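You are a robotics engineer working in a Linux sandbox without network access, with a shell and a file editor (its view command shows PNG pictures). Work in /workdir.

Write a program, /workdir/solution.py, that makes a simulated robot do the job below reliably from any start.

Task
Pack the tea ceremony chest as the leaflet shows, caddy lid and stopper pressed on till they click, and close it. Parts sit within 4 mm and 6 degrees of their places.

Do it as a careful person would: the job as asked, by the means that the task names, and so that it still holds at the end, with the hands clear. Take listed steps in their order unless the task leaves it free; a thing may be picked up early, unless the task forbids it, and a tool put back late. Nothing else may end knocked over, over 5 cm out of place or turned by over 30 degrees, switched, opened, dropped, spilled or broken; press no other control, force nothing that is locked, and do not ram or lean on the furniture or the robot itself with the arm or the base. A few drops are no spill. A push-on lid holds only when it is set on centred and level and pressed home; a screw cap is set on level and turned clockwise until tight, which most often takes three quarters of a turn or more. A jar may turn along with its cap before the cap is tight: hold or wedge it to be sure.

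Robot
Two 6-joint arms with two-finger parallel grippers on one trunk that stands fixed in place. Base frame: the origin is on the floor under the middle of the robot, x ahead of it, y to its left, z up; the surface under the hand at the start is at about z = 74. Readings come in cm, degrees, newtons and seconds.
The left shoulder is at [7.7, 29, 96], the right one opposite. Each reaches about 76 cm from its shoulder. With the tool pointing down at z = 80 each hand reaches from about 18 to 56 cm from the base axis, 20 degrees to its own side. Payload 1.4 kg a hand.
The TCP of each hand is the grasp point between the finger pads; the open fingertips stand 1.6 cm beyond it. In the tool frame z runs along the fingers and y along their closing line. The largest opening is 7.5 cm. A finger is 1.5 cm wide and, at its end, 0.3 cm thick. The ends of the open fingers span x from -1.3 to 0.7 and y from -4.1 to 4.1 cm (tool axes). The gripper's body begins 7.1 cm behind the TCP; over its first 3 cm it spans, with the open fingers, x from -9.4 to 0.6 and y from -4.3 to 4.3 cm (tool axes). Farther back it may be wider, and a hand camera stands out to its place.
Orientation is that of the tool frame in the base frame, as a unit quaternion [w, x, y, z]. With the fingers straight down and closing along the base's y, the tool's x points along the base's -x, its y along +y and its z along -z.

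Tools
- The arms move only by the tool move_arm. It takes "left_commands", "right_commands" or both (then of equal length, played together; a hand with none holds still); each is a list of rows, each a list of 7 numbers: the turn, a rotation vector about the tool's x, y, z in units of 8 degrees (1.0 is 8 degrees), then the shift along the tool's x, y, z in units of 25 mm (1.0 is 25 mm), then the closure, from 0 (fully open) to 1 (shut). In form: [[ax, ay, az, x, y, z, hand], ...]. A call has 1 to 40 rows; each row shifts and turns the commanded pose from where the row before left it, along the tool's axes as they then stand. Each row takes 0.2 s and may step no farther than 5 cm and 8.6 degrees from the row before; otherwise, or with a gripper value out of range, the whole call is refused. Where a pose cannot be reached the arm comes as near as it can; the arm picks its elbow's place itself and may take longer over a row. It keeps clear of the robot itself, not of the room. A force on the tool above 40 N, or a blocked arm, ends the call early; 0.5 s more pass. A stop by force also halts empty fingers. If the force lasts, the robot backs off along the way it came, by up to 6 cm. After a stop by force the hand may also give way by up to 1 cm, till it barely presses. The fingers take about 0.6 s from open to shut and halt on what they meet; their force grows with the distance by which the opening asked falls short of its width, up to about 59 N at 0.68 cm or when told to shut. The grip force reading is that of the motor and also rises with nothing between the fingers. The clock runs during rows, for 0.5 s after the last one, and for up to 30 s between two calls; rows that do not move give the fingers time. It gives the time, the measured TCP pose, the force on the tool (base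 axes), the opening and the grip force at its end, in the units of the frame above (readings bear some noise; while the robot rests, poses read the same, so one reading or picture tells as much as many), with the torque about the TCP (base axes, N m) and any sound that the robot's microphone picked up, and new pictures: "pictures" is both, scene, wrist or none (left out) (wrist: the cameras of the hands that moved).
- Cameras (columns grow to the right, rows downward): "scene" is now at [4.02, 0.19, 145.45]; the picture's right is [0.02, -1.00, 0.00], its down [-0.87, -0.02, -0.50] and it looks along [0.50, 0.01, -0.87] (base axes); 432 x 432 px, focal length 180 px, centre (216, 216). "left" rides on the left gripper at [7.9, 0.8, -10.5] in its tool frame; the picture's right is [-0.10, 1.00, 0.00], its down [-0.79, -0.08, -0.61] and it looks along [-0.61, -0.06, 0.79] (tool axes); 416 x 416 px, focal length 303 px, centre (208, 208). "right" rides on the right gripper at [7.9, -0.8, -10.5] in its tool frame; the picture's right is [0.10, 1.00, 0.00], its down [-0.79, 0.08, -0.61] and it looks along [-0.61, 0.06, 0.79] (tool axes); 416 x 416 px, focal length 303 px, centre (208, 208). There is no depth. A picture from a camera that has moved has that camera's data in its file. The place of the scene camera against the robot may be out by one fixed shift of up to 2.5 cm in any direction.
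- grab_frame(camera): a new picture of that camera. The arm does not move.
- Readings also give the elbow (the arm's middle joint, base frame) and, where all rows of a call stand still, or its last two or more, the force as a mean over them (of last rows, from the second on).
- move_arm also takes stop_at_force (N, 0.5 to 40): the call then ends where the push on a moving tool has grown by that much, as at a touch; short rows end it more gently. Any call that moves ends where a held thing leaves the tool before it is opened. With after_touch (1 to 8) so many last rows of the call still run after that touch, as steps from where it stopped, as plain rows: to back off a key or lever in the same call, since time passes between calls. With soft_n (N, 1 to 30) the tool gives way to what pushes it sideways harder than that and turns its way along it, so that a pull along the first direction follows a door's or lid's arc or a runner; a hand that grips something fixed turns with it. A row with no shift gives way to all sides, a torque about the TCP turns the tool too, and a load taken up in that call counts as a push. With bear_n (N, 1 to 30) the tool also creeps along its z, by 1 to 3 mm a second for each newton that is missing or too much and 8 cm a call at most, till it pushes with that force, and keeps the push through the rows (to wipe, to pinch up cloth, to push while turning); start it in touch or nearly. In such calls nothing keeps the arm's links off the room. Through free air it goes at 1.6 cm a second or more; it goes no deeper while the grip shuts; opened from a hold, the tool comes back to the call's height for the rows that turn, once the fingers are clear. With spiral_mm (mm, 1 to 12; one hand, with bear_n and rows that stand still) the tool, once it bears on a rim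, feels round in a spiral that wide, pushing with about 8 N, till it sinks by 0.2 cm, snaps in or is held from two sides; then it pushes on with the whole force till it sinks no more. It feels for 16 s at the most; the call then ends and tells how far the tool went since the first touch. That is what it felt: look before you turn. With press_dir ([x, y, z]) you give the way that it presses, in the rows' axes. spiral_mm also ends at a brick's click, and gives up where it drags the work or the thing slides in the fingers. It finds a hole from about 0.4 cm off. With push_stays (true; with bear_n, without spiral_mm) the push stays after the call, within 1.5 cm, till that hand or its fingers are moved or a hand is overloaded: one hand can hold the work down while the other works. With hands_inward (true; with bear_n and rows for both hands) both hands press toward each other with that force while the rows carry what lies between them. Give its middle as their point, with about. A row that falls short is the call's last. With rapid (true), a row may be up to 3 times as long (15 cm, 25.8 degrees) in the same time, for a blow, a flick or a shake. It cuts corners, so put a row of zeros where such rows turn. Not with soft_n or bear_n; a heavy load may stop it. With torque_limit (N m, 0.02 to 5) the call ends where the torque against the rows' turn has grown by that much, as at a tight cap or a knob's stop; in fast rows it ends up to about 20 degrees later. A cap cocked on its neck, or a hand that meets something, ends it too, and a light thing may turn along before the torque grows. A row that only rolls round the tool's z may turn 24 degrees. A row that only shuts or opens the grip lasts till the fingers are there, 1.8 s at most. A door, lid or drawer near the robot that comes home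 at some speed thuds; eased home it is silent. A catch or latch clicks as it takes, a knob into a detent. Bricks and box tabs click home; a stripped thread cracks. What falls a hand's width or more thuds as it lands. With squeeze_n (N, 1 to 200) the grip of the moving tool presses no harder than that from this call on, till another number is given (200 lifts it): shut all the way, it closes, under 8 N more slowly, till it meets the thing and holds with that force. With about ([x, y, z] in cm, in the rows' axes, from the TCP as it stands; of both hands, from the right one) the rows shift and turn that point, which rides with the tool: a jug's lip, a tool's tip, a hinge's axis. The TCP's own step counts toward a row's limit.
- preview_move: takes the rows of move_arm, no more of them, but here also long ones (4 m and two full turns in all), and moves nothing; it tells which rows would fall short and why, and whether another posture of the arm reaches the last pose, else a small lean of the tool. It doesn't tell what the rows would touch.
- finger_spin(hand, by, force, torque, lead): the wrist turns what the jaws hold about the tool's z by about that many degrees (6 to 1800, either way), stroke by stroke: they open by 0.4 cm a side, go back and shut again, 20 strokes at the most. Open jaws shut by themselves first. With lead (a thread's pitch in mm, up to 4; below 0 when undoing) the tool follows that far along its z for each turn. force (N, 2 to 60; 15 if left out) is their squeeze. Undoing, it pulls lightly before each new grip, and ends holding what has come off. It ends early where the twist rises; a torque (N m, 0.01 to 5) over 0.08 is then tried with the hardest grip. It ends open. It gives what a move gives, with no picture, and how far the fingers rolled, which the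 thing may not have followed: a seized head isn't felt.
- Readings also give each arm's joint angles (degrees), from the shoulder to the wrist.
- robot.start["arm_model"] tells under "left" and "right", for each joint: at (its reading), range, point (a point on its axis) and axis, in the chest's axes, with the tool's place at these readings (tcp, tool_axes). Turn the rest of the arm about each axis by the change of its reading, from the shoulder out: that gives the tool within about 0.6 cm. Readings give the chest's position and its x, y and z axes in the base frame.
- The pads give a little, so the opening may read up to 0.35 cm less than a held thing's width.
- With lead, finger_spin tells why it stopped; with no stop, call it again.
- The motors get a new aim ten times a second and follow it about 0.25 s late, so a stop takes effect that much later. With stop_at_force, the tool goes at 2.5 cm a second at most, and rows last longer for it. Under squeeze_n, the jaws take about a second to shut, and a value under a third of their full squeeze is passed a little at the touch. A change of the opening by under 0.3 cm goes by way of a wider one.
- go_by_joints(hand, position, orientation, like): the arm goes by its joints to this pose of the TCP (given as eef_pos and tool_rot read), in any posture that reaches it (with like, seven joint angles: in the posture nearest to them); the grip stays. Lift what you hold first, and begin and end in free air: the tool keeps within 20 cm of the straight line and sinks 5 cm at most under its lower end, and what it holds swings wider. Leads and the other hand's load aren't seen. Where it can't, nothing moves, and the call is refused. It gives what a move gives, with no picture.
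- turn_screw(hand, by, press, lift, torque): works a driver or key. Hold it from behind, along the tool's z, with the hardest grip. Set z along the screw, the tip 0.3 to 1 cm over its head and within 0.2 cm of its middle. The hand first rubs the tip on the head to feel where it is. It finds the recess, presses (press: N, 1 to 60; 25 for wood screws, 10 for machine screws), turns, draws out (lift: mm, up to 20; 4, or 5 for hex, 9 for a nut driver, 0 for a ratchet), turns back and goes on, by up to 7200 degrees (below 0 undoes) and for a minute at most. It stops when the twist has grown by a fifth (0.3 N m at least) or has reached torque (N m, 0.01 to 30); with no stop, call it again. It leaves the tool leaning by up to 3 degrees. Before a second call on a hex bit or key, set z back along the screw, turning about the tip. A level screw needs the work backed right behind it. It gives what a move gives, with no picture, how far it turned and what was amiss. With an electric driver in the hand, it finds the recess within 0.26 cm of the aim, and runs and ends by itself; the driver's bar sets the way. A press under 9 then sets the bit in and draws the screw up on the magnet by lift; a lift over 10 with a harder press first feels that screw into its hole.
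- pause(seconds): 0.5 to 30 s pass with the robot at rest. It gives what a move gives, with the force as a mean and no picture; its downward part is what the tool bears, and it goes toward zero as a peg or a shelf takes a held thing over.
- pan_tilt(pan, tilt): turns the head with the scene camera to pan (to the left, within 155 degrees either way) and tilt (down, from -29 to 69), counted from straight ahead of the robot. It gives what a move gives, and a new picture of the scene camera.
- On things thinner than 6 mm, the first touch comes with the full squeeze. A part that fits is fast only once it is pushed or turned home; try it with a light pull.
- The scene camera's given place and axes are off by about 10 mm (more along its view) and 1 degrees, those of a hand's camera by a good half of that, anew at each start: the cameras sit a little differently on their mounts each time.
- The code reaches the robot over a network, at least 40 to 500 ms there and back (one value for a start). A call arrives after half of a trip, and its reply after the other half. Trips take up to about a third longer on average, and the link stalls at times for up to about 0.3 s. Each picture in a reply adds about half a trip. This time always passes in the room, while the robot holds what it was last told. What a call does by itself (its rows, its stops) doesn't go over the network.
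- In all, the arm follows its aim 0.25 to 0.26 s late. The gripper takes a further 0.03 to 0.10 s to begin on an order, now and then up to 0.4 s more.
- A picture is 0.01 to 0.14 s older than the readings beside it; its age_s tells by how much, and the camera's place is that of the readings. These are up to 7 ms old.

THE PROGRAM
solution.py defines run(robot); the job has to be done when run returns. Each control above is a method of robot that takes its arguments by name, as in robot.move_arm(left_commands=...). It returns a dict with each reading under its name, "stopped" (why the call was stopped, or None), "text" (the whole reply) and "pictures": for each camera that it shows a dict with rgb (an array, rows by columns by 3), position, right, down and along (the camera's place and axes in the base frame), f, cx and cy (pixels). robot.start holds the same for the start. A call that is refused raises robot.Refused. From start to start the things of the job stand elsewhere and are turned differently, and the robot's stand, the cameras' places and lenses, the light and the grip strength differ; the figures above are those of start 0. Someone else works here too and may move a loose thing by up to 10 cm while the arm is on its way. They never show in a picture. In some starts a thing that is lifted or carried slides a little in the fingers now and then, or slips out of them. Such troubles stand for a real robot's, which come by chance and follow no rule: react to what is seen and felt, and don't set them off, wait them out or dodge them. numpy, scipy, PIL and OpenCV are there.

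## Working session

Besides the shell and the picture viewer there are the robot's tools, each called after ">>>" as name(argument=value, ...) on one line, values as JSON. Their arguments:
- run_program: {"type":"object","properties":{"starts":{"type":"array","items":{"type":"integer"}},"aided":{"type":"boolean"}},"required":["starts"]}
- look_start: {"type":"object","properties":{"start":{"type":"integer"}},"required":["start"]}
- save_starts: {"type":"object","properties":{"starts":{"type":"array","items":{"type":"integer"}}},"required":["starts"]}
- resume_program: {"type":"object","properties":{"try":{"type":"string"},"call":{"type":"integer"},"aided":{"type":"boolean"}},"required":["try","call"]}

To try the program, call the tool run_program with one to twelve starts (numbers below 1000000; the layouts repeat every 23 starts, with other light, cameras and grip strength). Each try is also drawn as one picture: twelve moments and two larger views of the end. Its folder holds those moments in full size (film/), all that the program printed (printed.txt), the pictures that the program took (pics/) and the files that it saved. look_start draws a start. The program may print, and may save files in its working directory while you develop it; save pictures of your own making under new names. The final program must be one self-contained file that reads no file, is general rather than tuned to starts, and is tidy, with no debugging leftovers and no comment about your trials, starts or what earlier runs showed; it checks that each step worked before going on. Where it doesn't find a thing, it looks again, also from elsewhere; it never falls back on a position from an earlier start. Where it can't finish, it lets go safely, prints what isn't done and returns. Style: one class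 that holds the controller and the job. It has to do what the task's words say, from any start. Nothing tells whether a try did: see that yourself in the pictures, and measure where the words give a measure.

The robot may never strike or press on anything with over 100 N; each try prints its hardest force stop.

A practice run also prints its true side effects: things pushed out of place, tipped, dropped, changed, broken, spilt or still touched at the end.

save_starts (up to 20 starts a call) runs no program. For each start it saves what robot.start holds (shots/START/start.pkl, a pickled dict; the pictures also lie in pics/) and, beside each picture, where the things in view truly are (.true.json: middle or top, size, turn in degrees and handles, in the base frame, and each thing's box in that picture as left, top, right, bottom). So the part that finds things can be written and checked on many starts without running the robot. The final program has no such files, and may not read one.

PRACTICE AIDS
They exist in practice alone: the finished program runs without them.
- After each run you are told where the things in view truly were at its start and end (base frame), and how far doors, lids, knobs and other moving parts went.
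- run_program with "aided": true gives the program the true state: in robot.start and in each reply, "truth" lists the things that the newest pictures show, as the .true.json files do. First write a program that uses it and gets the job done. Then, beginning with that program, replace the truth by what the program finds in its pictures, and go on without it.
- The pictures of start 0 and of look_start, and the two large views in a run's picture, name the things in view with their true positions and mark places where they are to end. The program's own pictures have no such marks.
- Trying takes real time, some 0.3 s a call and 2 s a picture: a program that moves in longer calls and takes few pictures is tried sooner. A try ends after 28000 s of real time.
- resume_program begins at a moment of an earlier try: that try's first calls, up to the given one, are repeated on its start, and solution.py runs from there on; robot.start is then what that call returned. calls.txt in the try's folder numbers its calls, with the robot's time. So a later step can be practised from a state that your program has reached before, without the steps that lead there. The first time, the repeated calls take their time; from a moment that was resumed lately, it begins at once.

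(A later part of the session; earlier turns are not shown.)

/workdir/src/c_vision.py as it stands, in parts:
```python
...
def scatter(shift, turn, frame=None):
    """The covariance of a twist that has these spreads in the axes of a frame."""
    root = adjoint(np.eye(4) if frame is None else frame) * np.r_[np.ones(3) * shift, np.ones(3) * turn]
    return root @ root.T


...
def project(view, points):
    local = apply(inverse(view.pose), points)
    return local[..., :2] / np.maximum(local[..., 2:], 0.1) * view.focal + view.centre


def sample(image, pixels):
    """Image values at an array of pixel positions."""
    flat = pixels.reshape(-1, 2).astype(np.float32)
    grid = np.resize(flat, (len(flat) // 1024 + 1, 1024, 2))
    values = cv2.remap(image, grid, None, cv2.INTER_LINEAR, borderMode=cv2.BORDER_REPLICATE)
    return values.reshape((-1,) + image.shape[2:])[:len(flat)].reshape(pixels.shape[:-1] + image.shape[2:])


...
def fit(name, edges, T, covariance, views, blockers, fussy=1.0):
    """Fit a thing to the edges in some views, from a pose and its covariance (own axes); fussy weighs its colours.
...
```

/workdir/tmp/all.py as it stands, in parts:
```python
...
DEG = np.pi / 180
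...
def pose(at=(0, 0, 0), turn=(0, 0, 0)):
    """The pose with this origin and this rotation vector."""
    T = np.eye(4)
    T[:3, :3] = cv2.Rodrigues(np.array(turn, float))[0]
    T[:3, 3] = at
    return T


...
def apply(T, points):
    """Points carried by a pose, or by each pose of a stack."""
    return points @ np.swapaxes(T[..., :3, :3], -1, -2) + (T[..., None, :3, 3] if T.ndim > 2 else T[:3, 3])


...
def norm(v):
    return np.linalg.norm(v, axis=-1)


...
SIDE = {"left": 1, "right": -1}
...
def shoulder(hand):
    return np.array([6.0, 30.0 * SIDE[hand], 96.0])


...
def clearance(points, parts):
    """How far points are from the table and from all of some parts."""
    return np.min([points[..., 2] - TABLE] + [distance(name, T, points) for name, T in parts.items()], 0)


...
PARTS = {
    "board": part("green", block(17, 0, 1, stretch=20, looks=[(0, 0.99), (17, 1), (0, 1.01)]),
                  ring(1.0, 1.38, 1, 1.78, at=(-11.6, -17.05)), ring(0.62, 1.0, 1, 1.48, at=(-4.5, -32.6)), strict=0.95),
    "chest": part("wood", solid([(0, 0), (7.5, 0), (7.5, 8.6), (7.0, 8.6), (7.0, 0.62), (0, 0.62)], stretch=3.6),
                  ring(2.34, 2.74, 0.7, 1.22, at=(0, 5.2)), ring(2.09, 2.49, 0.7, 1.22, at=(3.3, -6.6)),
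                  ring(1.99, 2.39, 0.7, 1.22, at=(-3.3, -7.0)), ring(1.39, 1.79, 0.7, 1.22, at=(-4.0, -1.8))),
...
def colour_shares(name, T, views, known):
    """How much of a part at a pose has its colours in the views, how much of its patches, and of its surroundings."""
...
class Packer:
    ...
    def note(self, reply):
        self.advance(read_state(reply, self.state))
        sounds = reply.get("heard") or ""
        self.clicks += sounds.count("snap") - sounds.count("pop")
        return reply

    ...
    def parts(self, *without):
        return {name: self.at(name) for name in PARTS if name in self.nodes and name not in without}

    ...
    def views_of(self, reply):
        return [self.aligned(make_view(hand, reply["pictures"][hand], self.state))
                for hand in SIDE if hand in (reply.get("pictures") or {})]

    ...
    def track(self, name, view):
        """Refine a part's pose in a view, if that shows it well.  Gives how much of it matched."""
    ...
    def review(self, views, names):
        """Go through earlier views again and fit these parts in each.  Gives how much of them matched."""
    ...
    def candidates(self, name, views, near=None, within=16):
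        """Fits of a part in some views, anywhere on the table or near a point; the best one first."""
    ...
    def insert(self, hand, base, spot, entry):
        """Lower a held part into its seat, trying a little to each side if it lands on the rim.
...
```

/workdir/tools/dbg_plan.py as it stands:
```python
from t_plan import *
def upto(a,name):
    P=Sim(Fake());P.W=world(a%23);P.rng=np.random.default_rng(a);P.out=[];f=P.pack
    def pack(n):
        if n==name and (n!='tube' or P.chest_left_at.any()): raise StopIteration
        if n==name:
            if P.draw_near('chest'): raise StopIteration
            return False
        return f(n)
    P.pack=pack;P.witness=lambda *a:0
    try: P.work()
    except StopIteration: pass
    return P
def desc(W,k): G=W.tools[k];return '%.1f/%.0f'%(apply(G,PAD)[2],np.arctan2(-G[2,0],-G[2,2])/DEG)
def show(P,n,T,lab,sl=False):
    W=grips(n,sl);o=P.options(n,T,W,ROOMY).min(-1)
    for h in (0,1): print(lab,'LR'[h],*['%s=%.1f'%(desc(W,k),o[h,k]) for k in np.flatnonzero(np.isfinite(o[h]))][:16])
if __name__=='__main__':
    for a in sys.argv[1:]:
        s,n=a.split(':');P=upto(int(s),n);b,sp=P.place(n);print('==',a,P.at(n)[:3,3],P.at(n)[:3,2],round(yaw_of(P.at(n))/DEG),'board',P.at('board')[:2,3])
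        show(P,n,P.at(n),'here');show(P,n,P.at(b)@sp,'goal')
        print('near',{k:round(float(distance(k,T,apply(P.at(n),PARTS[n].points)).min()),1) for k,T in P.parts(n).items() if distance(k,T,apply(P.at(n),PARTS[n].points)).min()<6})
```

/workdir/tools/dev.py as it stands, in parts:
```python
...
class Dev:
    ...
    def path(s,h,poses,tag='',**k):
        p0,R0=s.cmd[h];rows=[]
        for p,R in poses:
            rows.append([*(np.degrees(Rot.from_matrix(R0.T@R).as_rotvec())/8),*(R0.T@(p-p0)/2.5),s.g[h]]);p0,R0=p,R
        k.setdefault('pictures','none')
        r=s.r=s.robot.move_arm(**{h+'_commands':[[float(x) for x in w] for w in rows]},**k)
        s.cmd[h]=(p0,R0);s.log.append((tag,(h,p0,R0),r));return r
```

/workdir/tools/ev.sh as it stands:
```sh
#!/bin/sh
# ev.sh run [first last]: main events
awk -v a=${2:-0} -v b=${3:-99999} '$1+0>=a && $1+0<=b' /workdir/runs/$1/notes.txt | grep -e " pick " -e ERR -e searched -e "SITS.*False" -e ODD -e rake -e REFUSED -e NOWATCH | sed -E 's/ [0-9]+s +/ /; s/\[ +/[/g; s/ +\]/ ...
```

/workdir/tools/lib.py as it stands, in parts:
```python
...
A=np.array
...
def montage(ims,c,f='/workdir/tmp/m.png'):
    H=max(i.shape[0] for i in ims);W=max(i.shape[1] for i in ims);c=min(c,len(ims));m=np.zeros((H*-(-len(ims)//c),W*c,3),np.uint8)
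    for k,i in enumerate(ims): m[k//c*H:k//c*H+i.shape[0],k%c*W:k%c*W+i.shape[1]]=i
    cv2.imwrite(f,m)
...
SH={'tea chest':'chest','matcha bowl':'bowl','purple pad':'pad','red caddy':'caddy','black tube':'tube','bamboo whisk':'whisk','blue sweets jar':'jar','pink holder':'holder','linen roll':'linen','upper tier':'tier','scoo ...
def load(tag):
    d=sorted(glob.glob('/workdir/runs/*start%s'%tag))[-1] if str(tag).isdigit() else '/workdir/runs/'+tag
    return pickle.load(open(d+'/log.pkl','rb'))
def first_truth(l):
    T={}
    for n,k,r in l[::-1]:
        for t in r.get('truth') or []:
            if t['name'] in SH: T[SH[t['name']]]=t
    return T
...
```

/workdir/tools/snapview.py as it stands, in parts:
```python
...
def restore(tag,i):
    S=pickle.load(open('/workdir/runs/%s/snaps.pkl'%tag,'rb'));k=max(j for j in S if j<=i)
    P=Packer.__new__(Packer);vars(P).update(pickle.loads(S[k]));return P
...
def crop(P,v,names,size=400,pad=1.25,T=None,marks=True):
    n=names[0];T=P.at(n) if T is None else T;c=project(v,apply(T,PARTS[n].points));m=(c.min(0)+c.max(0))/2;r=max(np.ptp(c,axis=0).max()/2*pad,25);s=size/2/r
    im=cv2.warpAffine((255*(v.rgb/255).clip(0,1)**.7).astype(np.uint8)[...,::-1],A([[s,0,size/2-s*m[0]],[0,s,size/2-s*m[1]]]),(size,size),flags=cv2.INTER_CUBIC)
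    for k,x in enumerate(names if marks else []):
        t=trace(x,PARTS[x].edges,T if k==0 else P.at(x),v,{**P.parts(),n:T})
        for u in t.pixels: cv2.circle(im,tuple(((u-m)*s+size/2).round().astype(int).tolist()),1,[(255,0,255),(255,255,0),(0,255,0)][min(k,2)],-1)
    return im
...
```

View /workdir/tmp/m.png

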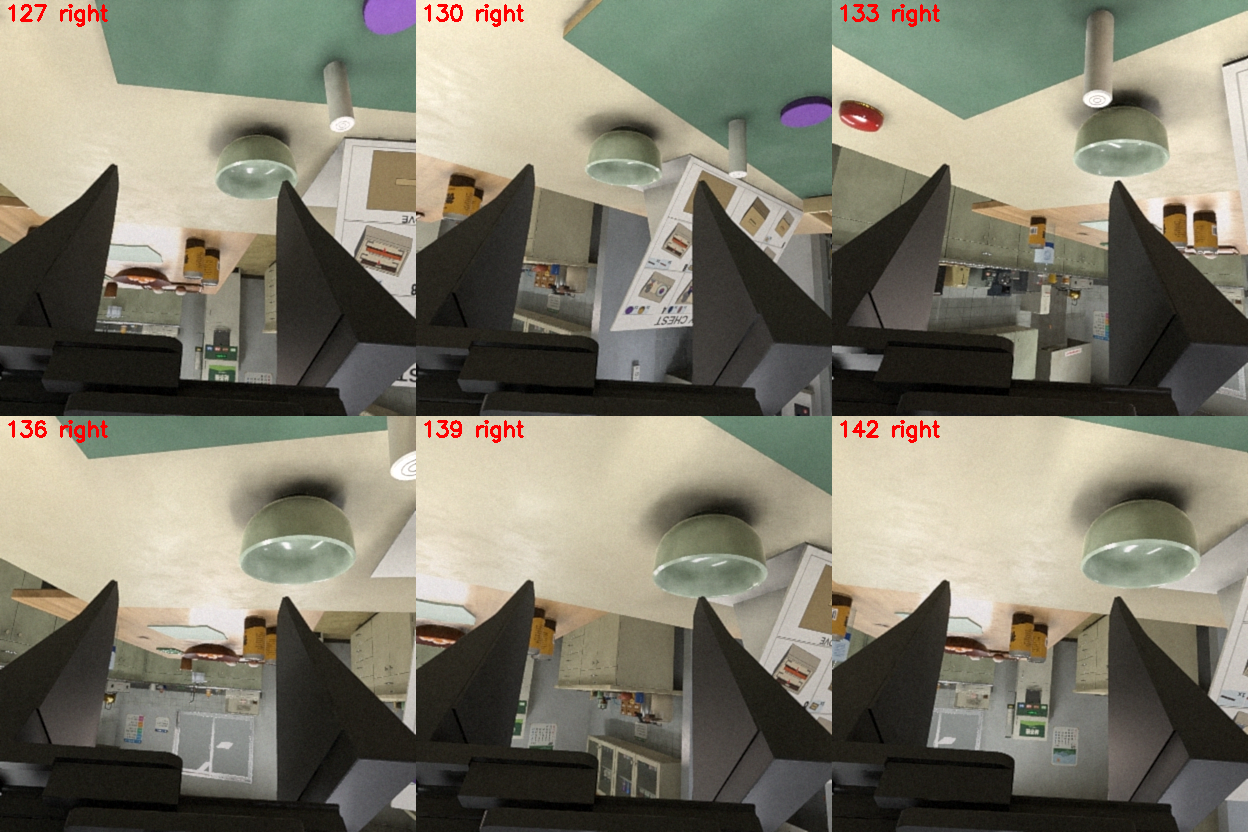

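```bash
cd /workdir/tools; cat t_snap.py why.py snapview.py; cat ../src/z_dev.py; python why.py 030_start44:180:bowl
```

```text
from dbg_plan import *
from snapview import restore
for a in sys.argv[1:]:
    tag,i,n=a.split(':');Q=restore(tag,int(i));P=Sim(Fake());vars(P).update({k:v for k,v in vars(Q).items() if k not in ('troubles',)});P.out=[];P.rng=np.random.default_rng(0);P.missing=set();t=time.time();lib.print=lambda *x:P.out.append('!'+' '.join(map(str,x))[14:50])
    try:
        for h in SIDE:
            if P.held(h): P.out.append(str(P.set_down(h,*P.place(n))));P.held(h) and P.set_aside(h)
        P.persist(n,P.pack,5)
    except RuntimeError as e: P.out.append(str(e))
    print(a,*P.out,'%.0fs'%(time.time()-t))
from dbg_plan import *
from snapview import restore
for a in sys.argv[1:]:
    tag,i,n=a.split(':');P=restore(tag,int(i));b,sp=P.place(n);print('==',a,P.at(n)[:3,3],P.at(n)[:3,2],P.at(n)[:3,1])
    show(P,n,P.at(n),'here')
    print('near',{k:round(float(distance(k,T,apply(P.at(n),PARTS[n].points)).min()),1) for k,T in P.parts(n).items() if distance(k,T,apply(P.at(n),PARTS[n].points)).min()<8})
from lib import *
import lib
def restore(tag,i):
    S=pickle.load(open('/workdir/runs/%s/snaps.pkl'%tag,'rb'));k=max(j for j in S if j<=i)
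    P=Packer.__new__(Packer);vars(P).update(pickle.loads(S[k]));return P
def views_at(P,log,i):
    out=[]
    while log[i][0]=='grab_frame': out=P.views_of(log[i][2])+out;i-=1
    return out
def crop(P,v,names,size=400,pad=1.25,T=None,marks=True):
    n=names[0];T=P.at(n) if T is None else T;c=project(v,apply(T,PARTS[n].points));m=(c.min(0)+c.max(0))/2;r=max(np.ptp(c,axis=0).max()/2*pad,25);s=size/2/r
    im=cv2.warpAffine((255*(v.rgb/255).clip(0,1)**.7).astype(np.uint8)[...,::-1],A([[s,0,size/2-s*m[0]],[0,s,size/2-s*m[1]]]),(size,size),flags=cv2.INTER_CUBIC)
    for k,x in enumerate(names if marks else []):
        t=trace(x,PARTS[x].edges,T if k==0 else P.at(x),v,{**P.parts(),n:T})
        for u in t.pixels: cv2.circle(im,tuple(((u-m)*s+size/2).round().astype(int).tolist()),1,[(255,0,255),(255,255,0),(0,255,0)][min(k,2)],-1)
    return im
if __name__=='__main__':
    tag=sys.argv[1];names=sys.argv[2].split(',');log=load(tag);ims=[]
    for i in map(int,sys.argv[3:]):
        P=restore(tag,i)
        for v in views_at(P,log,i): ims.append(crop(P,v,names,int(os.environ.get('size',380)),float(os.environ.get('pad',1.35))))
    montage(ims,4)


import pickle as _pk, time as _time, traceback as _tb
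np.set_printoptions(precision=2, suppress=True, linewidth=170)
_SH={'tea chest':'chest','matcha bowl':'bowl','purple pad':'pad','red caddy':'caddy','black tube':'tube','bamboo whisk':'whisk','blue sweets jar':'jar','pink holder':'holder','linen roll':'linen','upper tier':'tier','scoop case':'case','folded hand fan':'fan','chest lid':'lid','caddy lid':'cap','straw stopper':'stopper','green work board':'board'}
_D = Record(notes=[], truth={}, log=[], clock=0, fits=[], snaps={}, P=None, last={})
def _say(*a): _D.notes.append('%d %.0fs ' % (len(_D.log) - 1, _D.clock) + ' '.join(map(str, a)))
class _Rec:
    def __init__(s, robot):
        s._r = robot; s.start = robot.start; s.Refused = robot.Refused; _D.log.append(('start', {}, robot.start))
    def __getattr__(s, n):
        def f(**k):
            try: r = getattr(s._r, n)(**k)
            except Exception as e: _D.log.append((n, k, {'refused': str(e)})); _say('   REFUSED', n, str(e)[:200]); raise
            _D.log.append((n, k, r)); _D.clock = r.get('clock', _D.clock)
            if 'clock' in r and 'left_eef_pos' in r: _D.last = r
            for t in r.get('truth') or []:
                if t['name'] in _SH: _D.truth[_SH[t['name']]] = t
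            odd = {a: b for a, b in r.items() if not a.startswith(('left', 'right', 'chest', 'head ')) and a not in ('text', 'clock', 'pictures', 'truth') and b or 'reach' in a}
            if odd and n == 'move_arm': _say('   ODD', str(odd)[:300])
            return r
        return f
def _wrap(name, after=None, before=None):
    f = getattr(Packer, name)
    def g(s, *a, **k):
        n = len(_D.log)
        if before: before(s, *a, **k)
        try: r = f(s, *a, **k)
        except RuntimeError as e:
            if not getattr(e, 'said', 0): _say('   ERR', name, e); e.said = 1
            raise
        if after: after(s, r, len(_D.log) - n, *a, **k)
        return r
    setattr(Packer, name, g)
_fit = fit
def fit(*a):
    r = _fit(*a); _D.fits.append('%s%.0f/%d' % (a[4][0].hand[0], 100 * r.match, r.count) if r else '-'); return r
def _rel(s, n):
    if n not in PLACES: return ''
    b, at = PLACES[n][:2]; E = pose(-np.array(at)) @ inverse(placed(s.at('chest'), s.at(b)[:3, 3])) @ s.at(n); m = apply(E, PARTS[n].middle)
    o = 'bel %s t%.1f' % (np.r_[m[:2], E[2, 3]], tilt_of(E) / DEG); T = _D.truth
    if not PARTS[n].round: o += ' y%.1f' % (yaw_of(E) / DEG)
    if n in T and b in T and 'chest' in T:
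        d = yawed(-(T['chest']['yaw'] + 90) * DEG)[:3, :3] @ np.r_[np.subtract(T[n]['centre'], T[b]['centre'])[:2], T[n]['foot_top_z'][0] - T[b]['foot_top_z'][0]] - at
        o += ' TRUE %s t%d' % (d, T[n]['tilt']) + ('' if PARTS[n].round else ' y%d' % (T[n]['yaw'] - T['chest']['yaw']))
    return o
def _snap(s): _D.snaps[len(_D.log) - 1] = _pk.dumps({k: v for k, v in vars(s).items() if k != 'robot'})
def _mark(s, what, hand, tool):
    n = s.held(hand)
    _say('  @' + what, 'tool', s.at(hand)[:3, 3] - tool[:3, 3], 'F', _D.last[hand + '_wrist_force'], _rel(s, n) if n and norm((s.at(n) - s.at('chest'))[:2, 3]) < 10 else '')
Packer.mark = _mark
_wrap('confirm', lambda s, r, c, n, v, *a: (_say('    see', n, r, *_D.fits[:-len(v)] or _D.fits, _rel(s, n) if norm((s.at(n) - s.at('chest'))[:2, 3]) < 10 else ''), _snap(s)), lambda *a: _D.fits.clear())
_wrap('settle', lambda s, r, c, h, g, p, *a: _say('    settle', c, apply(s.at(h), np.array(p)) - apply(g, np.array(p))))
_wrap('pick', lambda s, r, c, n, p: _say('  picked', n, r, 'w %.2f' % s.state.opening[p.hand]),
      lambda s, n, p: _say(' pick', n, p.hand, 'h%.1f p%.0f' % (apply(p.tool, PAD)[2], np.arctan2(-p.tool[2, 0], -p.tool[2, 2]) / DEG), 'last' if p.last else 'stage', 'at', s.at(n)[:3, 3], 't%.0f' % (tilt_of(s.at(n)) / DEG), 'TRUE', *[_D.truth.get(n, {}).get(k) for k in ('centre', 'tilt')]))
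_wrap('sits', lambda s, r, c, n: c and _say(' SITS', n, r, _rel(s, n)))
_wrap('search', lambda s, r, c, n: _say(' searched', n, c, s.at(n)[:3, 3], 'TRUE', _D.truth.get(n, {}).get('centre')))
_wrap('candidates', lambda s, r, c, n, *a: _say('   cand', n, *['%.2f %s t%.0f' % (f.score, f.pose[:3, 3].round(1), tilt_of(f.pose) / DEG) for f in r[:3]]))
_wrap('watch', lambda s, r, c, h, *a, **k: r or _say('   NOWATCH', h))
_wrap('persist', None, lambda s, n, step, *a: (step.__name__ != 'pack' or _say('==', n, step.__name__), _snap(s)))
for _n in ('set_down', 'move', 'draw_near', 'recover'): _wrap(_n)
_wrap('park', None, lambda s, h, *a: _say('    park', h, *a))
_wrap('rake', None, lambda s, n: _say(' rake', n))
_run = run
def run(robot):
    t = _time.time()
    try: _run(_Rec(robot))
    except Exception: print(_tb.format_exc()[-160:]); _say(_tb.format_exc()[-900:])
    finally:
        _pk.dump(_D.log, open('log.pkl', 'wb')); _pk.dump(_D.snaps, open('snaps.pkl', 'wb')); open('notes.txt', 'w').write('\n'.join(_D.notes) + '\n')
        print('calls', len(_D.log), 'real %.0f cpu %.0f' % (_time.time() - t, _time.process_time()))
== 030_start44:180:bowl [ 74.85 -25.82  74.02] [ 0.01 -0.    1.  ] [-1.    0.    0.01]
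here L
here R
near {'board': 5.2}
```

```bash
cd /workdir/tools; cat > /tmp/a.py <<'E'
import sys; sys.path.insert(0,'/workdir/tools')
from lib import *
D=[]
for d in sorted(glob.glob('/workdir/runs/0[23][06789]_*')):
    try: l=pickle.load(open(d+'/log.pkl','rb'))
    except Exception: continue
    for n,k,r in l:
        for h in SIDE:
            if h+'_joint angles' in r and r[h+'_joint angles'][3]<60: D.append((r[h+'_joint angles'][3],norm(A(r[h+'_wrist_force']))))
D=A(D)
for a in range(27,60,3):
    m=(D[:,0]>=a)&(D[:,0]<a+3)
    if m.any(): print(a,m.sum(),np.percentile(D[m,1],[50,90,100]))
l=load('030_start44')
for i in (180,242,243): print(A(l[i][1]['right_commands']).round(2) if isinstance(l[i][1],dict) and 'right_commands' in l[i][1] else l[i][1]); 
print(l[242][2]['text'][:900])
E
python /tmp/a.py
```

```text
27 4 [ 5.06  9.77 11.22]
30 2 [6.31 6.75 6.86]
33 30 [ 5.38  8.31 13.16]
36 34 [ 3.14 10.13 12.48]
39 69 [ 3.22  6.9  10.1 ]
42 150 [ 2.91  6.67 11.77]
45 421 [ 2.88  6.29 12.64]
48 241 [ 3.    7.01 11.76]
51 385 [ 2.51  7.91 12.73]
54 589 [ 1.98  5.38 11.03]
57 479 [ 2.18  5.78 12.13]
[[ 0.04 -0.3   0.06 -1.24  0.01 -0.6   0.62]
 [-0.   -0.    0.   -0.35  0.01 -0.3   0.62]
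 [-0.   -0.    0.   -0.16  0.   -0.14  0.62]
 [ 0.    0.    0.   -0.    0.    0.    0.62]]
[[-0.19 -0.07  0.05 -0.22  1.14 -0.39  1.  ]
 [ 0.   -0.   -0.   -0.09  0.53 -0.29  1.  ]
 [-0.    0.    0.   -0.09  0.53 -0.29  1.  ]
 [-0.    0.    0.   -0.06  0.4  -0.22  1.  ]
 [ 0.15  0.   -0.04  0.05 -0.39  0.15  1.  ]
 [ 0.    0.    0.   -0.    0.    0.    1.  ]]
[[-0.28 -0.01  0.07 -0.19  1.22 -0.63  1.  ]
 [ 0.   -0.   -0.   -0.08  0.42 -0.3   1.  ]
 [-0.    0.    0.   -0.08  0.43 -0.3   1.  ]
 [-0.    0.    0.   -0.08  0.4  -0.29  1.  ]
 [ 0.29  0.01 -0.07  0.13 -0.81  0.42  1.  ]
 [ 0.    0.    0.   -0.02  0.1  -0.07  1.  ]
 [ 0.    0.    0.    0.   -0.    0.    1.  ]]
clock: 662.9
left_eef_pos: [28.61, 34.06, 95.89]
left_tool_rot: [0.002, -0.094, 0.996, 0.005]
left_wrist_force: [-0.1, 0.2, -0.4]
left_moment: [-0.01, -0.03, -0.02]
left_grip_width: 7.47
left_finger_force: 0.0
left_joint angles: [-9.9, 0.4, 0.0, 108.9, 70.4, 90.6, 0.9]
left_elbow: [8.11, 30.4, 122.39]
right_eef_pos: [78.17, -25.05, 85.37]
right_tool_rot: [0.392, 0.634, 0.616, 0.253]
right_wrist_force: [-10.6, -0.9, 0.2]
right_moment: [0.01, 0.06, 0.04]
right_grip_width: 0.0
right_finger_force: 0.0
right_joint angles: [3.6, 74.1, 0.0, 37.5, 13.9, 103.6, 88.3]
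right_elbow: [33.29, -28.3, 103.19]
right joints allow a turn about the tool's z of: [20.0, -20.0]
chest position: [-0.0, 0.01, 96.01]
chest axes: [[1.0, 0.0, 0.0], [0.0, 1.0, 0.0], [0.0, 0.0, 1.0]]
head pan, tilt: [-9.3, 66.3]
stops so far: 1, the hardest at 40 N
stopped in row 5 (right hand): the force on the tool passed its limit 
```

```bash
cd /workdir/tools; cat > /tmp/a.py <<'E'
import sys; sys.path.insert(0,'/workdir/tools')
from lib import *
seen=set()
for d in sorted(glob.glob('/workdir/runs/0[123]*_*')):
    try: l=pickle.load(open(d+'/log.pkl','rb'))
    except Exception: continue
    last={}
    for i,(n,k,r) in enumerate(l):
        for t in r.get('truth') or []:
            if t['name'] in SH:
                m=SH[t['name']];p=last.get(m)
                if p and 2<norm(A(t['centre'])-p['centre'])<10.3 and abs(t['yaw']-p['yaw'])<1.5 and abs(t['centre'][2]-p['centre'][2])<.11 and t['foot_top_z'][0]<75.2 and m!='chest':
                    key=(d.split('start')[1],m)
                    if key not in seen:
                        seen.add(key);R=lambda c:min(norm(A(c[:2])-shoulder(h)[:2]) for h in SIDE)
                        print(d[14:],i,m,p['centre'][:2],t['centre'][:2],'r %.0f -> %.0f'%(R(p['centre']),R(t['centre'])),'base %.0f -> %.0f'%(norm(A(p['centre'][:2])),norm(A(t['centre'][:2]))))
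                last[m]=t
E
python /tmp/a.py; cat dbg_plan.py; cat t_fallen.py
```

```text
019_start11 26 lid [35.0, 2.0] [35.1, 8.2] r 40 -> 36 base 35 -> 36
024_start8 17 lid [35.0, -3.0] [35.5, -5.9] r 40 -> 38 base 35 -> 36
026_start14 477 tier [58.0, 17.2] [55.2, 20.8] r 54 -> 50 base 60 -> 59
028_start21 700 tier [58.0, 22.2] [56.0, 26.0] r 53 -> 50 base 62 -> 62
028_start22 588 tier [57.9, 32.2] [55.2, 31.6] r 52 -> 49 base 66 -> 64
029_start16 547 tier [58.0, 22.2] [55.1, 26.0] r 53 -> 49 base 62 -> 61
029_start29 234 pad [74.7, -43.2] [70.7, -42.4] r 70 -> 66 base 86 -> 82
029_start5 15 lid [39.2, 9.0] [40.1, 13.2] r 39 -> 38 base 40 -> 42
029_start5 511 tier [56.7, 34.7] [54.7, 33.0] r 51 -> 49 base 66 -> 64
030_start17 594 tier [57.8, 32.2] [55.1, 31.4] r 52 -> 49 base 66 -> 63
030_start35 538 tier [58.1, 11.4] [57.3, 20.1] r 55 -> 52 base 59 -> 61
030_start37 648 tier [57.9, 17.2] [55.2, 20.9] r 53 -> 50 base 60 -> 59
030_start44 120 bowl [69.3, -30.7] [75.1, -24.9] r 63 -> 69 base 76 -> 79
030_start45 589 tier [58.0, 32.2] [55.2, 31.3] r 52 -> 49 base 66 -> 63
from t_plan import *
def upto(a,name):
    P=Sim(Fake());P.W=world(a%23);P.rng=np.random.default_rng(a);P.out=[];f=P.pack
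    def pack(n):
        if n==name and (n!='tube' or P.chest_left_at.any()): raise StopIteration
        if n==name:
            if P.draw_near('chest'): raise StopIteration
            return False
        return f(n)
    P.pack=pack;P.witness=lambda *a:0
    try: P.work()
    except StopIteration: pass
    return P
def desc(W,k): G=W.tools[k];return '%.1f/%.0f'%(apply(G,PAD)[2],np.arctan2(-G[2,0],-G[2,2])/DEG)
def show(P,n,T,lab,sl=False):
    W=grips(n,sl);o=P.options(n,T,W,ROOMY).min(-1)
    for h in (0,1): print(lab,'LR'[h],*['%s=%.1f'%(desc(W,k),o[h,k]) for k in np.flatnonzero(np.isfinite(o[h]))][:16])
if __name__=='__main__':
    for a in sys.argv[1:]:
        s,n=a.split(':');P=upto(int(s),n);b,sp=P.place(n);print('==',a,P.at(n)[:3,3],P.at(n)[:3,2],round(yaw_of(P.at(n))/DEG),'board',P.at('board')[:2,3])
        show(P,n,P.at(n),'here');show(P,n,P.at(b)@sp,'goal')
        print('near',{k:round(float(distance(k,T,apply(P.at(n),PARTS[n].points)).min()),1) for k,T in P.parts(n).items() if distance(k,T,apply(P.at(n),PARTS[n].points)).min()<6})
from t_plan import *
import collections
def states(s):
    f=f'/workdir/tmp/st{s}.pkl'
    if not os.path.exists(f):
        P=Sim(Fake());P.W=world(s%23);P.rng=np.random.default_rng(s);P.out=[];S={};mv=P.move
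        def move(n,b,sp):
            if b!='board' and n not in S: S[n]=pickle.dumps({k:v for k,v in vars(P).items() if k not in('robot','move','troubles')})
            return mv(n,b,sp)
        P.move=move;P.work();pickle.dump(S,open(f,'wb'))
    return pickle.load(open(f,'rb'))
TILT=dict(whisk=96,caddy=85)
def case(a):
    s,n,kind,seed=a;P=Sim(Fake());vars(P).update(pickle.loads(states(s)[n]));P.out=[];rng=np.random.default_rng([s,seed,len(n),ord(n[0])]);parts=P.parts(n);sh=PARTS[n]
    lib.print=lambda *x:P.out.append('!'+' '.join(map(str,x))[14:50]);t=time.time()
    for _ in range(3000):
        c=P.at(n)[:3,3]+rng.normal(size=3)*[6,6,0] if kind!='in' else P.at('chest')[:3,3]+rng.uniform(-1,1,3)*[6,9,0]
        tilt=180 if kind=='over' else 0 if kind=='up' or n in('pad','cap','bowl','tier','lid') else TILT.get(n,90)
        T=about_middle(n,np.r_[c[:2],95],yawed(rng.uniform(0,7))@pose(turn=(0,tilt*DEG,0)));T=shifted(T,-UP*depth_under(n,T,parts));p=apply(T,sh.points);g=ground(parts['board'],p)
        if kind=='in':
            T=shifted(T,-UP*min(0,clearance(p,parts).min()))
            if p[:,2].min()<77.2: break
        elif 27<c[0]<70 and np.ptp(g)==0 and p[:,2].min()<g[0]+.1: T=shifted(T,UP*(g[0]-p[:,2].min()));break
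    else: return a,None,''
    P.put(n,T,'board');ok=True
    try: P.persist(n,P.pack,7)
    except RuntimeError: ok=False
    o=[x for k,x in enumerate(P.out) if x not in P.out[max(0,k-3):k]]
    return a,ok,'%s ax%s gap%.1f %.0fs '%(c[:2].round(),T[:2,2].round(1),min(distance(m,W,p).min() for m,W in parts.items() if m!='board'),time.time()-t)+' '.join(o)
if __name__=='__main__':
    from multiprocessing import Pool
    kind=sys.argv[1];names=sys.argv[2].split(',');L=list(map(int,sys.argv[3:])) or [0,3,5,11,13,18,19,22];Pool(2).map(states,L,1);R=collections.defaultdict(list)
    for a,ok,o in Pool(2).imap(case,[(s,n,kind,0) for n in names for s in L]):
        R[a[1]].append('-' if ok is None else str(o.count(':')) if ok else 'X')
        if ok is False or 'v' in os.environ: print(*a[:2],o[:170],flush=True)
    print(*['%s %s |'%(n,''.join(r)) for n,r in R.items()])
```

```bash
cd /workdir/tools; for r in 48 31 43 30 35 17; do echo "-- $r"; ./ev.sh 030_start$r | grep -B1 -A2 -e ERR ; done; cat t_plan.py
```

```text
-- 48
422 pick cap right h1.1 p15 last at [41.1 -39.4 74.] t0 TRUE [41.5 -39.4 75.0] 0
425 ERR pick the cap is not where it was
435 searched cap 9 [41.1 -39.4 74.] TRUE [41.5 -39.4 75.0]
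435 pick cap right h1.1 p15 last at [41.1 -39.4 74.] t0 TRUE [41.5 -39.4 75.0] 0
-- 31
50 pick tube right h3.7 p130 stage at [63.8 -36.4 75.8] t89 TRUE [66.6 -36.6 76.0] 90
53 ERR pick the tube is not where it was
64 searched tube 9 [61.3 -44.2 76.1] TRUE [63.0 -41.8 76.0]
64 pick tube right h1.1 p125 stage at [61.3 -44.2 76.1] t91 TRUE [63.0 -41.8 76.0] 90
--
338 pick pad right h1.1 p15 last at [38.8 2.93 77.1] t1 TRUE [39.2 3.0 77.6] 0
349 ERR pick the pad is blocked from this side
376 searched pad 26 [38.8 2.93 77.2] TRUE [39.2 3.0 77.6]
406 searched pad 28 [38.8 2.9 77.2] TRUE [39.2 3.0 77.6]
-- 43
409 pick linen right h4.8 p60 last at [51.3 -46.3 74.7] t89 TRUE [51.3 -43.5 74.9] 90
422 ERR pick the linen is blocked from this side
432 searched linen 9 [51.3 -40.3 74.8] TRUE [51.3 -43.5 74.9]
432 pick linen right h1.2 p130 stage at [51.3 -40.3 74.8] t89 TRUE [51.3 -43.5 74.9] 90
--
499 pick cap right h1.1 p15 last at [41.4 -46.6 74.0] t0 TRUE [41.5 -46.8 75.0] 0
502 ERR pick the cap is not where it was
512 searched cap 9 [41.4 -46.7 74.] TRUE [41.5 -46.8 75.0]
512 pick cap right h1.1 p15 last at [41.4 -46.7 74.] t0 TRUE [41.5 -46.8 75.0] 0
-- 30
50 pick tube right h4.4 p25 last at [54.9 -33.1 75.] t0 TRUE [55.2 -32.6 77.5] 0
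66 ERR set_down the chest is not where it was
77 searched chest 9 [47.8 -0.5 75.] TRUE [47.9 0.0 79.3]
86 pick chest left h7.0 p25 last at [47.8 -0.5 75.] t0 TRUE [47.9 0.0 79.3] 0
-- 35
43 pick chest right h7.0 p25 last at [57.1 -13.7 75.0] t0 TRUE [57.6 -13.8 79.3] 0
47 ERR pick the chest is not where it was
58 searched chest 9 [49.4 -15.6 75.] TRUE [49.9 -15.7 79.3]
58 pick chest right h7.0 p15 last at [49.4 -15.6 75.] t0 TRUE [49.9 -15.7 79.3] 0
-- 17
538 left row 6
538 ERR move the cap slipped
550 searched cap 11 [39.9 9.98 80.8] TRUE [40.9 10.1 81.8]
552 SITS cap False bel [-0.39 0.18 -0.13] t1.3 TRUE [0. 0. 0.] t0
from lib import *
import lib,layouts,io,contextlib
class Fake:
    class Refused(Exception): pass
    def __init__(s): s.start=pickle.load(open('/workdir/shots/0/start.pkl','rb'))
def world(s):
    tr={SH[n]:t for n,t in layouts.truth(s).items() if n in SH};W={};b=tr['board']
    if 'holder' not in tr: tr['holder']=dict(centre=[64,25,76],tilt=0,yaw=0,foot_top_z=[74])
    if 'tube' not in tr: tr['tube']=dict(centre=[57.1,-27.5,77],tilt=0,yaw=0,foot_top_z=[75])
    for n in PARTS:
        t=tr[n];T=tpose(n,t)
        if t['tilt']:
            if not PARTS[n].round: c=[about_middle(n,A(t['centre']),yawed((t['yaw']+90)*DEG)@pose(turn=t['tilt']*DEG*A([np.sin(a),np.cos(a),0]))) for a in np.arange(0,360,3)*DEG]
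            elif t['tilt']>60: c=[about_middle(n,A(t['centre']),yawed((t['yaw']%180-90)*DEG)@pose(turn=(0,t['tilt']*DEG,0)))]
            else: c=[about_middle(n,A(t['centre']),yawed(a)@pose(turn=(0,t['tilt']*DEG,0))) for a in np.arange(0,360,10)*DEG]
            T=max(c,key=lambda T:clearance(apply(T,PARTS[n].points),{'board':W['board']}).min())
        W[n]=T
    return W
class Sim(Packer):
    rows=0;worst=(9,'')
    def survey(s):
        for h in SIDE: s.anchor(h);s.put(h+' base',pose((s.rng.normal()*.9,0,0))@s.at(h+' base'));s.arms[h].errors[0]=s.rng.normal(size=6)*STRAIN_DOUBT[0]
        for n,T in s.W.items(): s.put(n,T,None if n=='board' else 'board')
    def anchor(s,h): s.arms[h].lost=False
    def look(s,*h): s.rows+=3*len(h);return []
    def confirm(s,*a): return True
    def press_on(s,n): s.clicks+=1;return True
    def insert(s,h,b,spot,e): s.line(h,s.tool_for(s.held(h),b,spot))
    def search(s,n): s.missing.discard(n);n in MARKS or s.out.append('SEARCH')
    def rake(s,n):
        s.out.append('RAKE');s.quiet=1;Packer.rake(s,n);s.quiet=0;T=s.at(n);s.put(n,shifted(T,-5*unit((T[:3,3]-shoulder('right'))*[1,1,0])),'board');return False
    quiet=0
    def follow(s,paths,free=True,rest=0,**o):
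        for h,p in paths.items():
            s.rows+=len(p)+5;n=s.held(h)
            T=A([s.at(h+' base')@forward(h,q+(strains(h,q,np.zeros(6))*s.arms[h].errors[:4]).sum(0))[0] for q in p]);g=gaps(T,hand_balls(s.state.opening[h]),s.parts(n)).min()
            if g<-.12 and not s.quiet: s.out.append('HIT%.1f'%g)
            if n and not s.quiet:
                g=clearance(apply(T@s.nodes[n].local,PARTS[n].points),s.parts(n,*s.contents(n))).min()
                if g<-.2: s.out.append('PHIT%.1f'%g)
            a=s.arm_gap(h,p[::2])
            if a<2: s.out.append('ARM%.1f'%a)
            s.state.q[h]=p[-1];s.state.strains[h]=strains(h,p[-1],np.zeros(6))
            if not n: s.state.opening[h]=s.arms[h].opening
    def send(s,c,**o): s.rows+=6;return {}
    def set_opening(s,h,o): s.rows+=10;s.arms[h].opening=o;s.state.opening[h]=o or s.w
    def pick(s,n,plan):
        s.w=plan.width;G=plan.tool;T=s.at(n)@G
        s.out.append('%s%s:%.1f/%.0f'%(plan.hand[0].upper(),n[:4],apply(G,PAD)[2],np.arctan2(-G[2,0],-G[2,2])/DEG)+('' if plan.last else '>'));return Packer.pick(s,n,plan)
    def watch(s,*a,**k):
        r=Packer.watch(s,*a,**k)
        if not r: s.out.append('NOWATCH')
        return r
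def one(a):
    a,*flip=str(a).split(':');a=int(a);P=Sim(Fake());P.W=world(a%23)
    for n in flip: T=P.W[n];P.W[n]=turned_over(n,T,(np.pi,0,0))
    P.rng=np.random.default_rng(a);P.out=[];t=time.time();lib.print=lambda *x:P.out.append('\n   !'+' '.join(map(str,x)))
    try: P.work()
    except Exception as e:
        import traceback;P.out.append('\n   FAIL '+(str(e) if isinstance(e,RuntimeError) else traceback.format_exc()[-700:]))
    o=[x for k,x in enumerate(P.out) if x not in P.out[max(0,k-3):k]]
    if 'brief' in os.environ: o=[x for k,x in enumerate(o) if ':' not in x or '>' in x or '!' in x or 'FAIL' in x or (k+1<len(o) and ':' not in o[k+1])]
    return '%d chest%s sim%.0fs cpu%.0fs '%(a,P.at('chest')[:2,3].round(),P.rows*.2,time.time()-t)+' '.join(o)
if __name__=='__main__':
    from multiprocessing import Pool
    for o in Pool(2).imap(one,sys.argv[1:] or range(23)): print(o,flush=True)
```

```bash
cd /workdir/tools; cat > t_again.py <<'E'
"""t_again.py run snapcall first last part: replay the views taken between two calls from a snapshot, list candidates"""
from lib import *
import lib
from snapview import restore,crop
tag,i0,a,b,n=sys.argv[1],*map(int,sys.argv[2:5]),sys.argv[5]
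l=load(tag);S=pickle.load(open('/workdir/runs/%s/snaps.pkl'%tag,'rb'));k=max(j for j in S if j<=i0);P=restore(tag,k);V=[]
for i in range(k+1,b+1):
    c,kw,r=l[i]
    if c=='grab_frame':
        for v in P.views_of(r):
            P.track('board',v)
            if i>=a: V.append(v)
    elif 'refused' not in r: P.note(r)
P.review(V,list(P.parts(n)))
tr=first_truth(l[:b+1][::-1]);c=A(tr[n]['centre']);print('true',c)
F=P.candidates(n,V,c,7);K=P.parts(n)
for f in F: print('%.2f'%f.score,f.pose[:3,3],'match %.2f detail %.2f count %d share %.2f'%(f.match,f.detail,f.count,f.share),colour_shares(n,f.pose,V,K),'gap %.2f'%clearance(apply(f.pose,PARTS[n].points),K).min())
if F:
    for v in V:
        p=apply(F[0].pose,0.8*(PARTS[n].points-PARTS[n].middle)+PARTS[n].middle);r,g,bb=np.log(sample(v.rgb,project(v,p))*v.gains+8).T
        f=fit(n,PARTS[n].edges,F[0].pose,scatter(.4,DEG,None),[v],K);print(np.percentile(r-g,[10,50,90]),np.percentile(bb-g,[10,50,90]),'alone %.2f'%f.match,(f.pose-F[0].pose)[:3,3])
    montage([crop(P,v,[n],380,1.4,F[0].pose) for v in V],4)
E
python t_again.py 030_start44 133 134 142 bowl; python t_again.py 030_start44 133 123 133 bowl; cat ../src/c_vision.py | sed -n 95,190p
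```

```text
true [ 75.1 -24.9  76.8]
0.40 [ 73.9  -25.89  74.07] match 0.41 detail 0.00 count 431 share 1.00 [0.48 1.   0.23] gap 0.12
0.25 [ 75.43 -25.54  73.44] match 0.32 detail 0.00 count 417 share 1.00 [0.5  1.   0.25] gap -0.63
[-0.06 -0.02  0.03] [-0.24 -0.14 -0.07] alone 0.67 [ 0.05  0.01 -0.  ]
[-0.06 -0.01  0.02] [-0.25 -0.2  -0.09] alone 0.66 [0.6  0.04 0.09]
[-0.06 -0.02  0.02] [-0.26 -0.14 -0.08] alone 0.61 [ 0.08  0.05 -0.11]
true [ 75.1 -24.9  76.8]
0.51 [ 73.91 -25.88  74.05] match 0.53 detail 0.00 count 318 share 1.00 [0.58 1.   0.24] gap 0.09
[-0.06 -0.03  0.01] [-0.24 -0.13 -0.07] alone 0.63 [ 0.06  0.03 -0.05]
[-0.05 -0.02 -0.01] [-0.24 -0.16 -0.09] alone 0.72 [ 0.13  0.15 -0.12]
[-0.06 -0.02  0.02] [-0.24 -0.17 -0.07] alone 0.70 [ 0.08  0.02 -0.  ]
    local = apply(to_camera, edges[:, :3])
    slope = np.c_[normal, -(normal * local[:, :2]).sum(1) / local[:, 2]] * (view.focal / local[:, 2:])
    slope = slope @ to_camera[:3, :3]
    outward = np.where((slope * (edges[:, 6:9] + edges[:, 9:12])).sum(1, keepdims=True) < 0, -1, 1)
    return Record(pixels=pixels, normal=normal * outward, outline=outline[keep], share=keep.sum() / wanted,
                  moves=np.c_[slope, np.cross(edges[:, :3], slope)] * outward, strict=edges[:, 13:])


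def edge_peaks(view, lines, reach, colours, fussy):
    """Edges across each traced point: their offsets in pixels and their strengths in 0..1."""
    offsets = np.arange(-2 * reach - 4, 2 * reach + 5) / 2
    across = lines.pixels[:, None] + offsets[:, None] * lines.normal[:, None]
    along = (lines.normal[:, ::-1] * [1, -1])[:, None]
    rgb = sum(sample(view.rgb, across + step * along) for step in (-1.3, 0, 1.3)) / 3
    rise = norm(rgb[:, 2:] - rgb[:, :-2]).astype(np.float32)
    around = cv2.dilate(rise, np.ones((1, 11), np.uint8))[:, 3:-3]
    before, here, after = rise[:, 2:-4], rise[:, 3:-3], rise[:, 4:-2]
    sharpness = np.maximum(here - 0.5 * np.minimum(rise[:, :-6], rise[:, 6:]), 0) ** 2
    noise = 3.0 + 0.025 * rgb[:, 4:-4].mean(-1)
    strength = (here > before) * (here >= after) * sharpness / (sharpness + noise ** 2) * here / (around + 1e-6)
    if colours:
        strength *= 1 - fussy * lines.strict * (1 - likeness(rgb[:, :-8] * view.gains, colours))
    return offsets[4:-4] + np.clip(0.25 * (before - after) / np.minimum(before - 2 * here + after, -1e-6),
                                   -0.25, 0.25), strength


def best_shift(moves, strength, reach):
    """The most likely way, in units of its uncertainty, to move traced points onto edges."""
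    rng = np.random.default_rng(0)
    _, spread, modes = np.linalg.svd(moves / np.sqrt(len(moves)), full_matrices=False)
    moves, rows = moves @ modes.T, np.arange(len(moves))
    width, best = max(1.0, spread[0] / 3), np.zeros((1, 6))
    tries = 1.2 * rng.normal(size=(1200, 6)) * np.minimum(1, spread / width)
    while True:
        tries = np.vstack([best, tries])
        table = np.minimum(cv2.GaussianBlur(strength.astype(np.float32), (0, 1), 2 * width) * 5 * width, 1)
        column = np.clip(2 * (tries @ moves.T + reach) + 0.5, 0, 4 * reach).astype(int)
        score = table[rows, column].mean(1) * min(40, len(moves) / 1.5) - 0.5 * (tries ** 2).sum(1)
        best = tries[np.argsort(-score)[:30]]
        if width < 0.9:
            return best[0] @ modes
        width *= 0.72
        tries = np.repeat(best, 20, 0) + rng.normal(size=(600, 6)) * np.minimum(0.5, 0.7 * width / (spread + 1e-9))


def fit(name, edges, T, covariance, views, blockers, fussy=1.0):
    """Fit a thing to the edges in some views, from a pose and its covariance (own axes); fussy weighs its colours.

    Gives the pose, the information that the edges hold, and the share of them that was found.
    """
    values, vectors = np.linalg.eigh(covariance)
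    root = vectors * np.sqrt(values.clip(1e-12))
    colours = PARTS[name].colours if name in PARTS else ["black", "grey"]
    z = np.zeros(6)
    for width in (None, 2.0, 1.2, 0.9):
        traced = [(view, trace(name, edges, T @ nudge(root @ z), view, blockers)) for view in views]
        traced = [(view, lines) for view, lines in traced if len(lines.pixels) >= 8]
        if not traced:
            return None
        moves = np.vstack([lines.moves for _, lines in traced])
        scaled = moves @ root
        reach = int(2 * width + 1) if width else int(np.clip(3.5 * norm(scaled).max(), 4, 90))
        offset, strength = map(np.vstack, zip(*(edge_peaks(*pair, reach, colours, fussy) for pair in traced)))
        if width is None:
            some = slice(None, None, len(moves) // 350 + 1)
            z = best_shift(scaled[some], strength[some], reach)
            continue
        chosen = np.arange(len(moves)), (strength * np.exp(-0.5 * (offset / width) ** 2)).argmax(1)
        offset, strength, before = offset[chosen], strength[chosen], z
        variance = 0.25 * max(1, len(moves) / (30 * len(traced)))
        for _ in range(4):
            left = offset - scaled @ (z - before)
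            weight = strength ** 2 / (1 + (left / (0.6 * width)) ** 2) / variance
            z = np.linalg.solve(scaled.T * weight @ scaled + np.eye(6),
                                scaled.T * weight @ (offset + scaled @ before))
    found = np.minimum(1, 1.3 * strength) * np.exp(-0.5 * (left / 0.8) ** 2)
    outline = np.concatenate([lines.outline for _, lines in traced])
    worth = np.where(outline, 1.0, 0.5) * (1 + unit(moves[:, :3]) ** 2 @ (0, 4 * (name in MARKS), 2 * (name == "linen")))
    return Record(pose=T @ nudge(root @ z), information=moves.T * weight @ moves, surprise=norm(z),
                  pull=moves.T * weight @ (offset + scaled @ before), count=len(moves),
                  share=max(lines.share for _, lines in traced), match=found @ worth / worth.sum(),
                  detail=(found - 0.35) @ ~outline / len(found))


@lru_cache(64)
def finger_edges(opening):
    cuts = [finger_cuts(opening, side)[:-2] for side in (1, -1)]
    edges = np.vstack([loft_edges(np.concatenate([c[:1].mean(1, keepdims=True) + 0 * c[:1], c])) for c in cuts])
    edges[:, 13] = 0.6
    return edges
```

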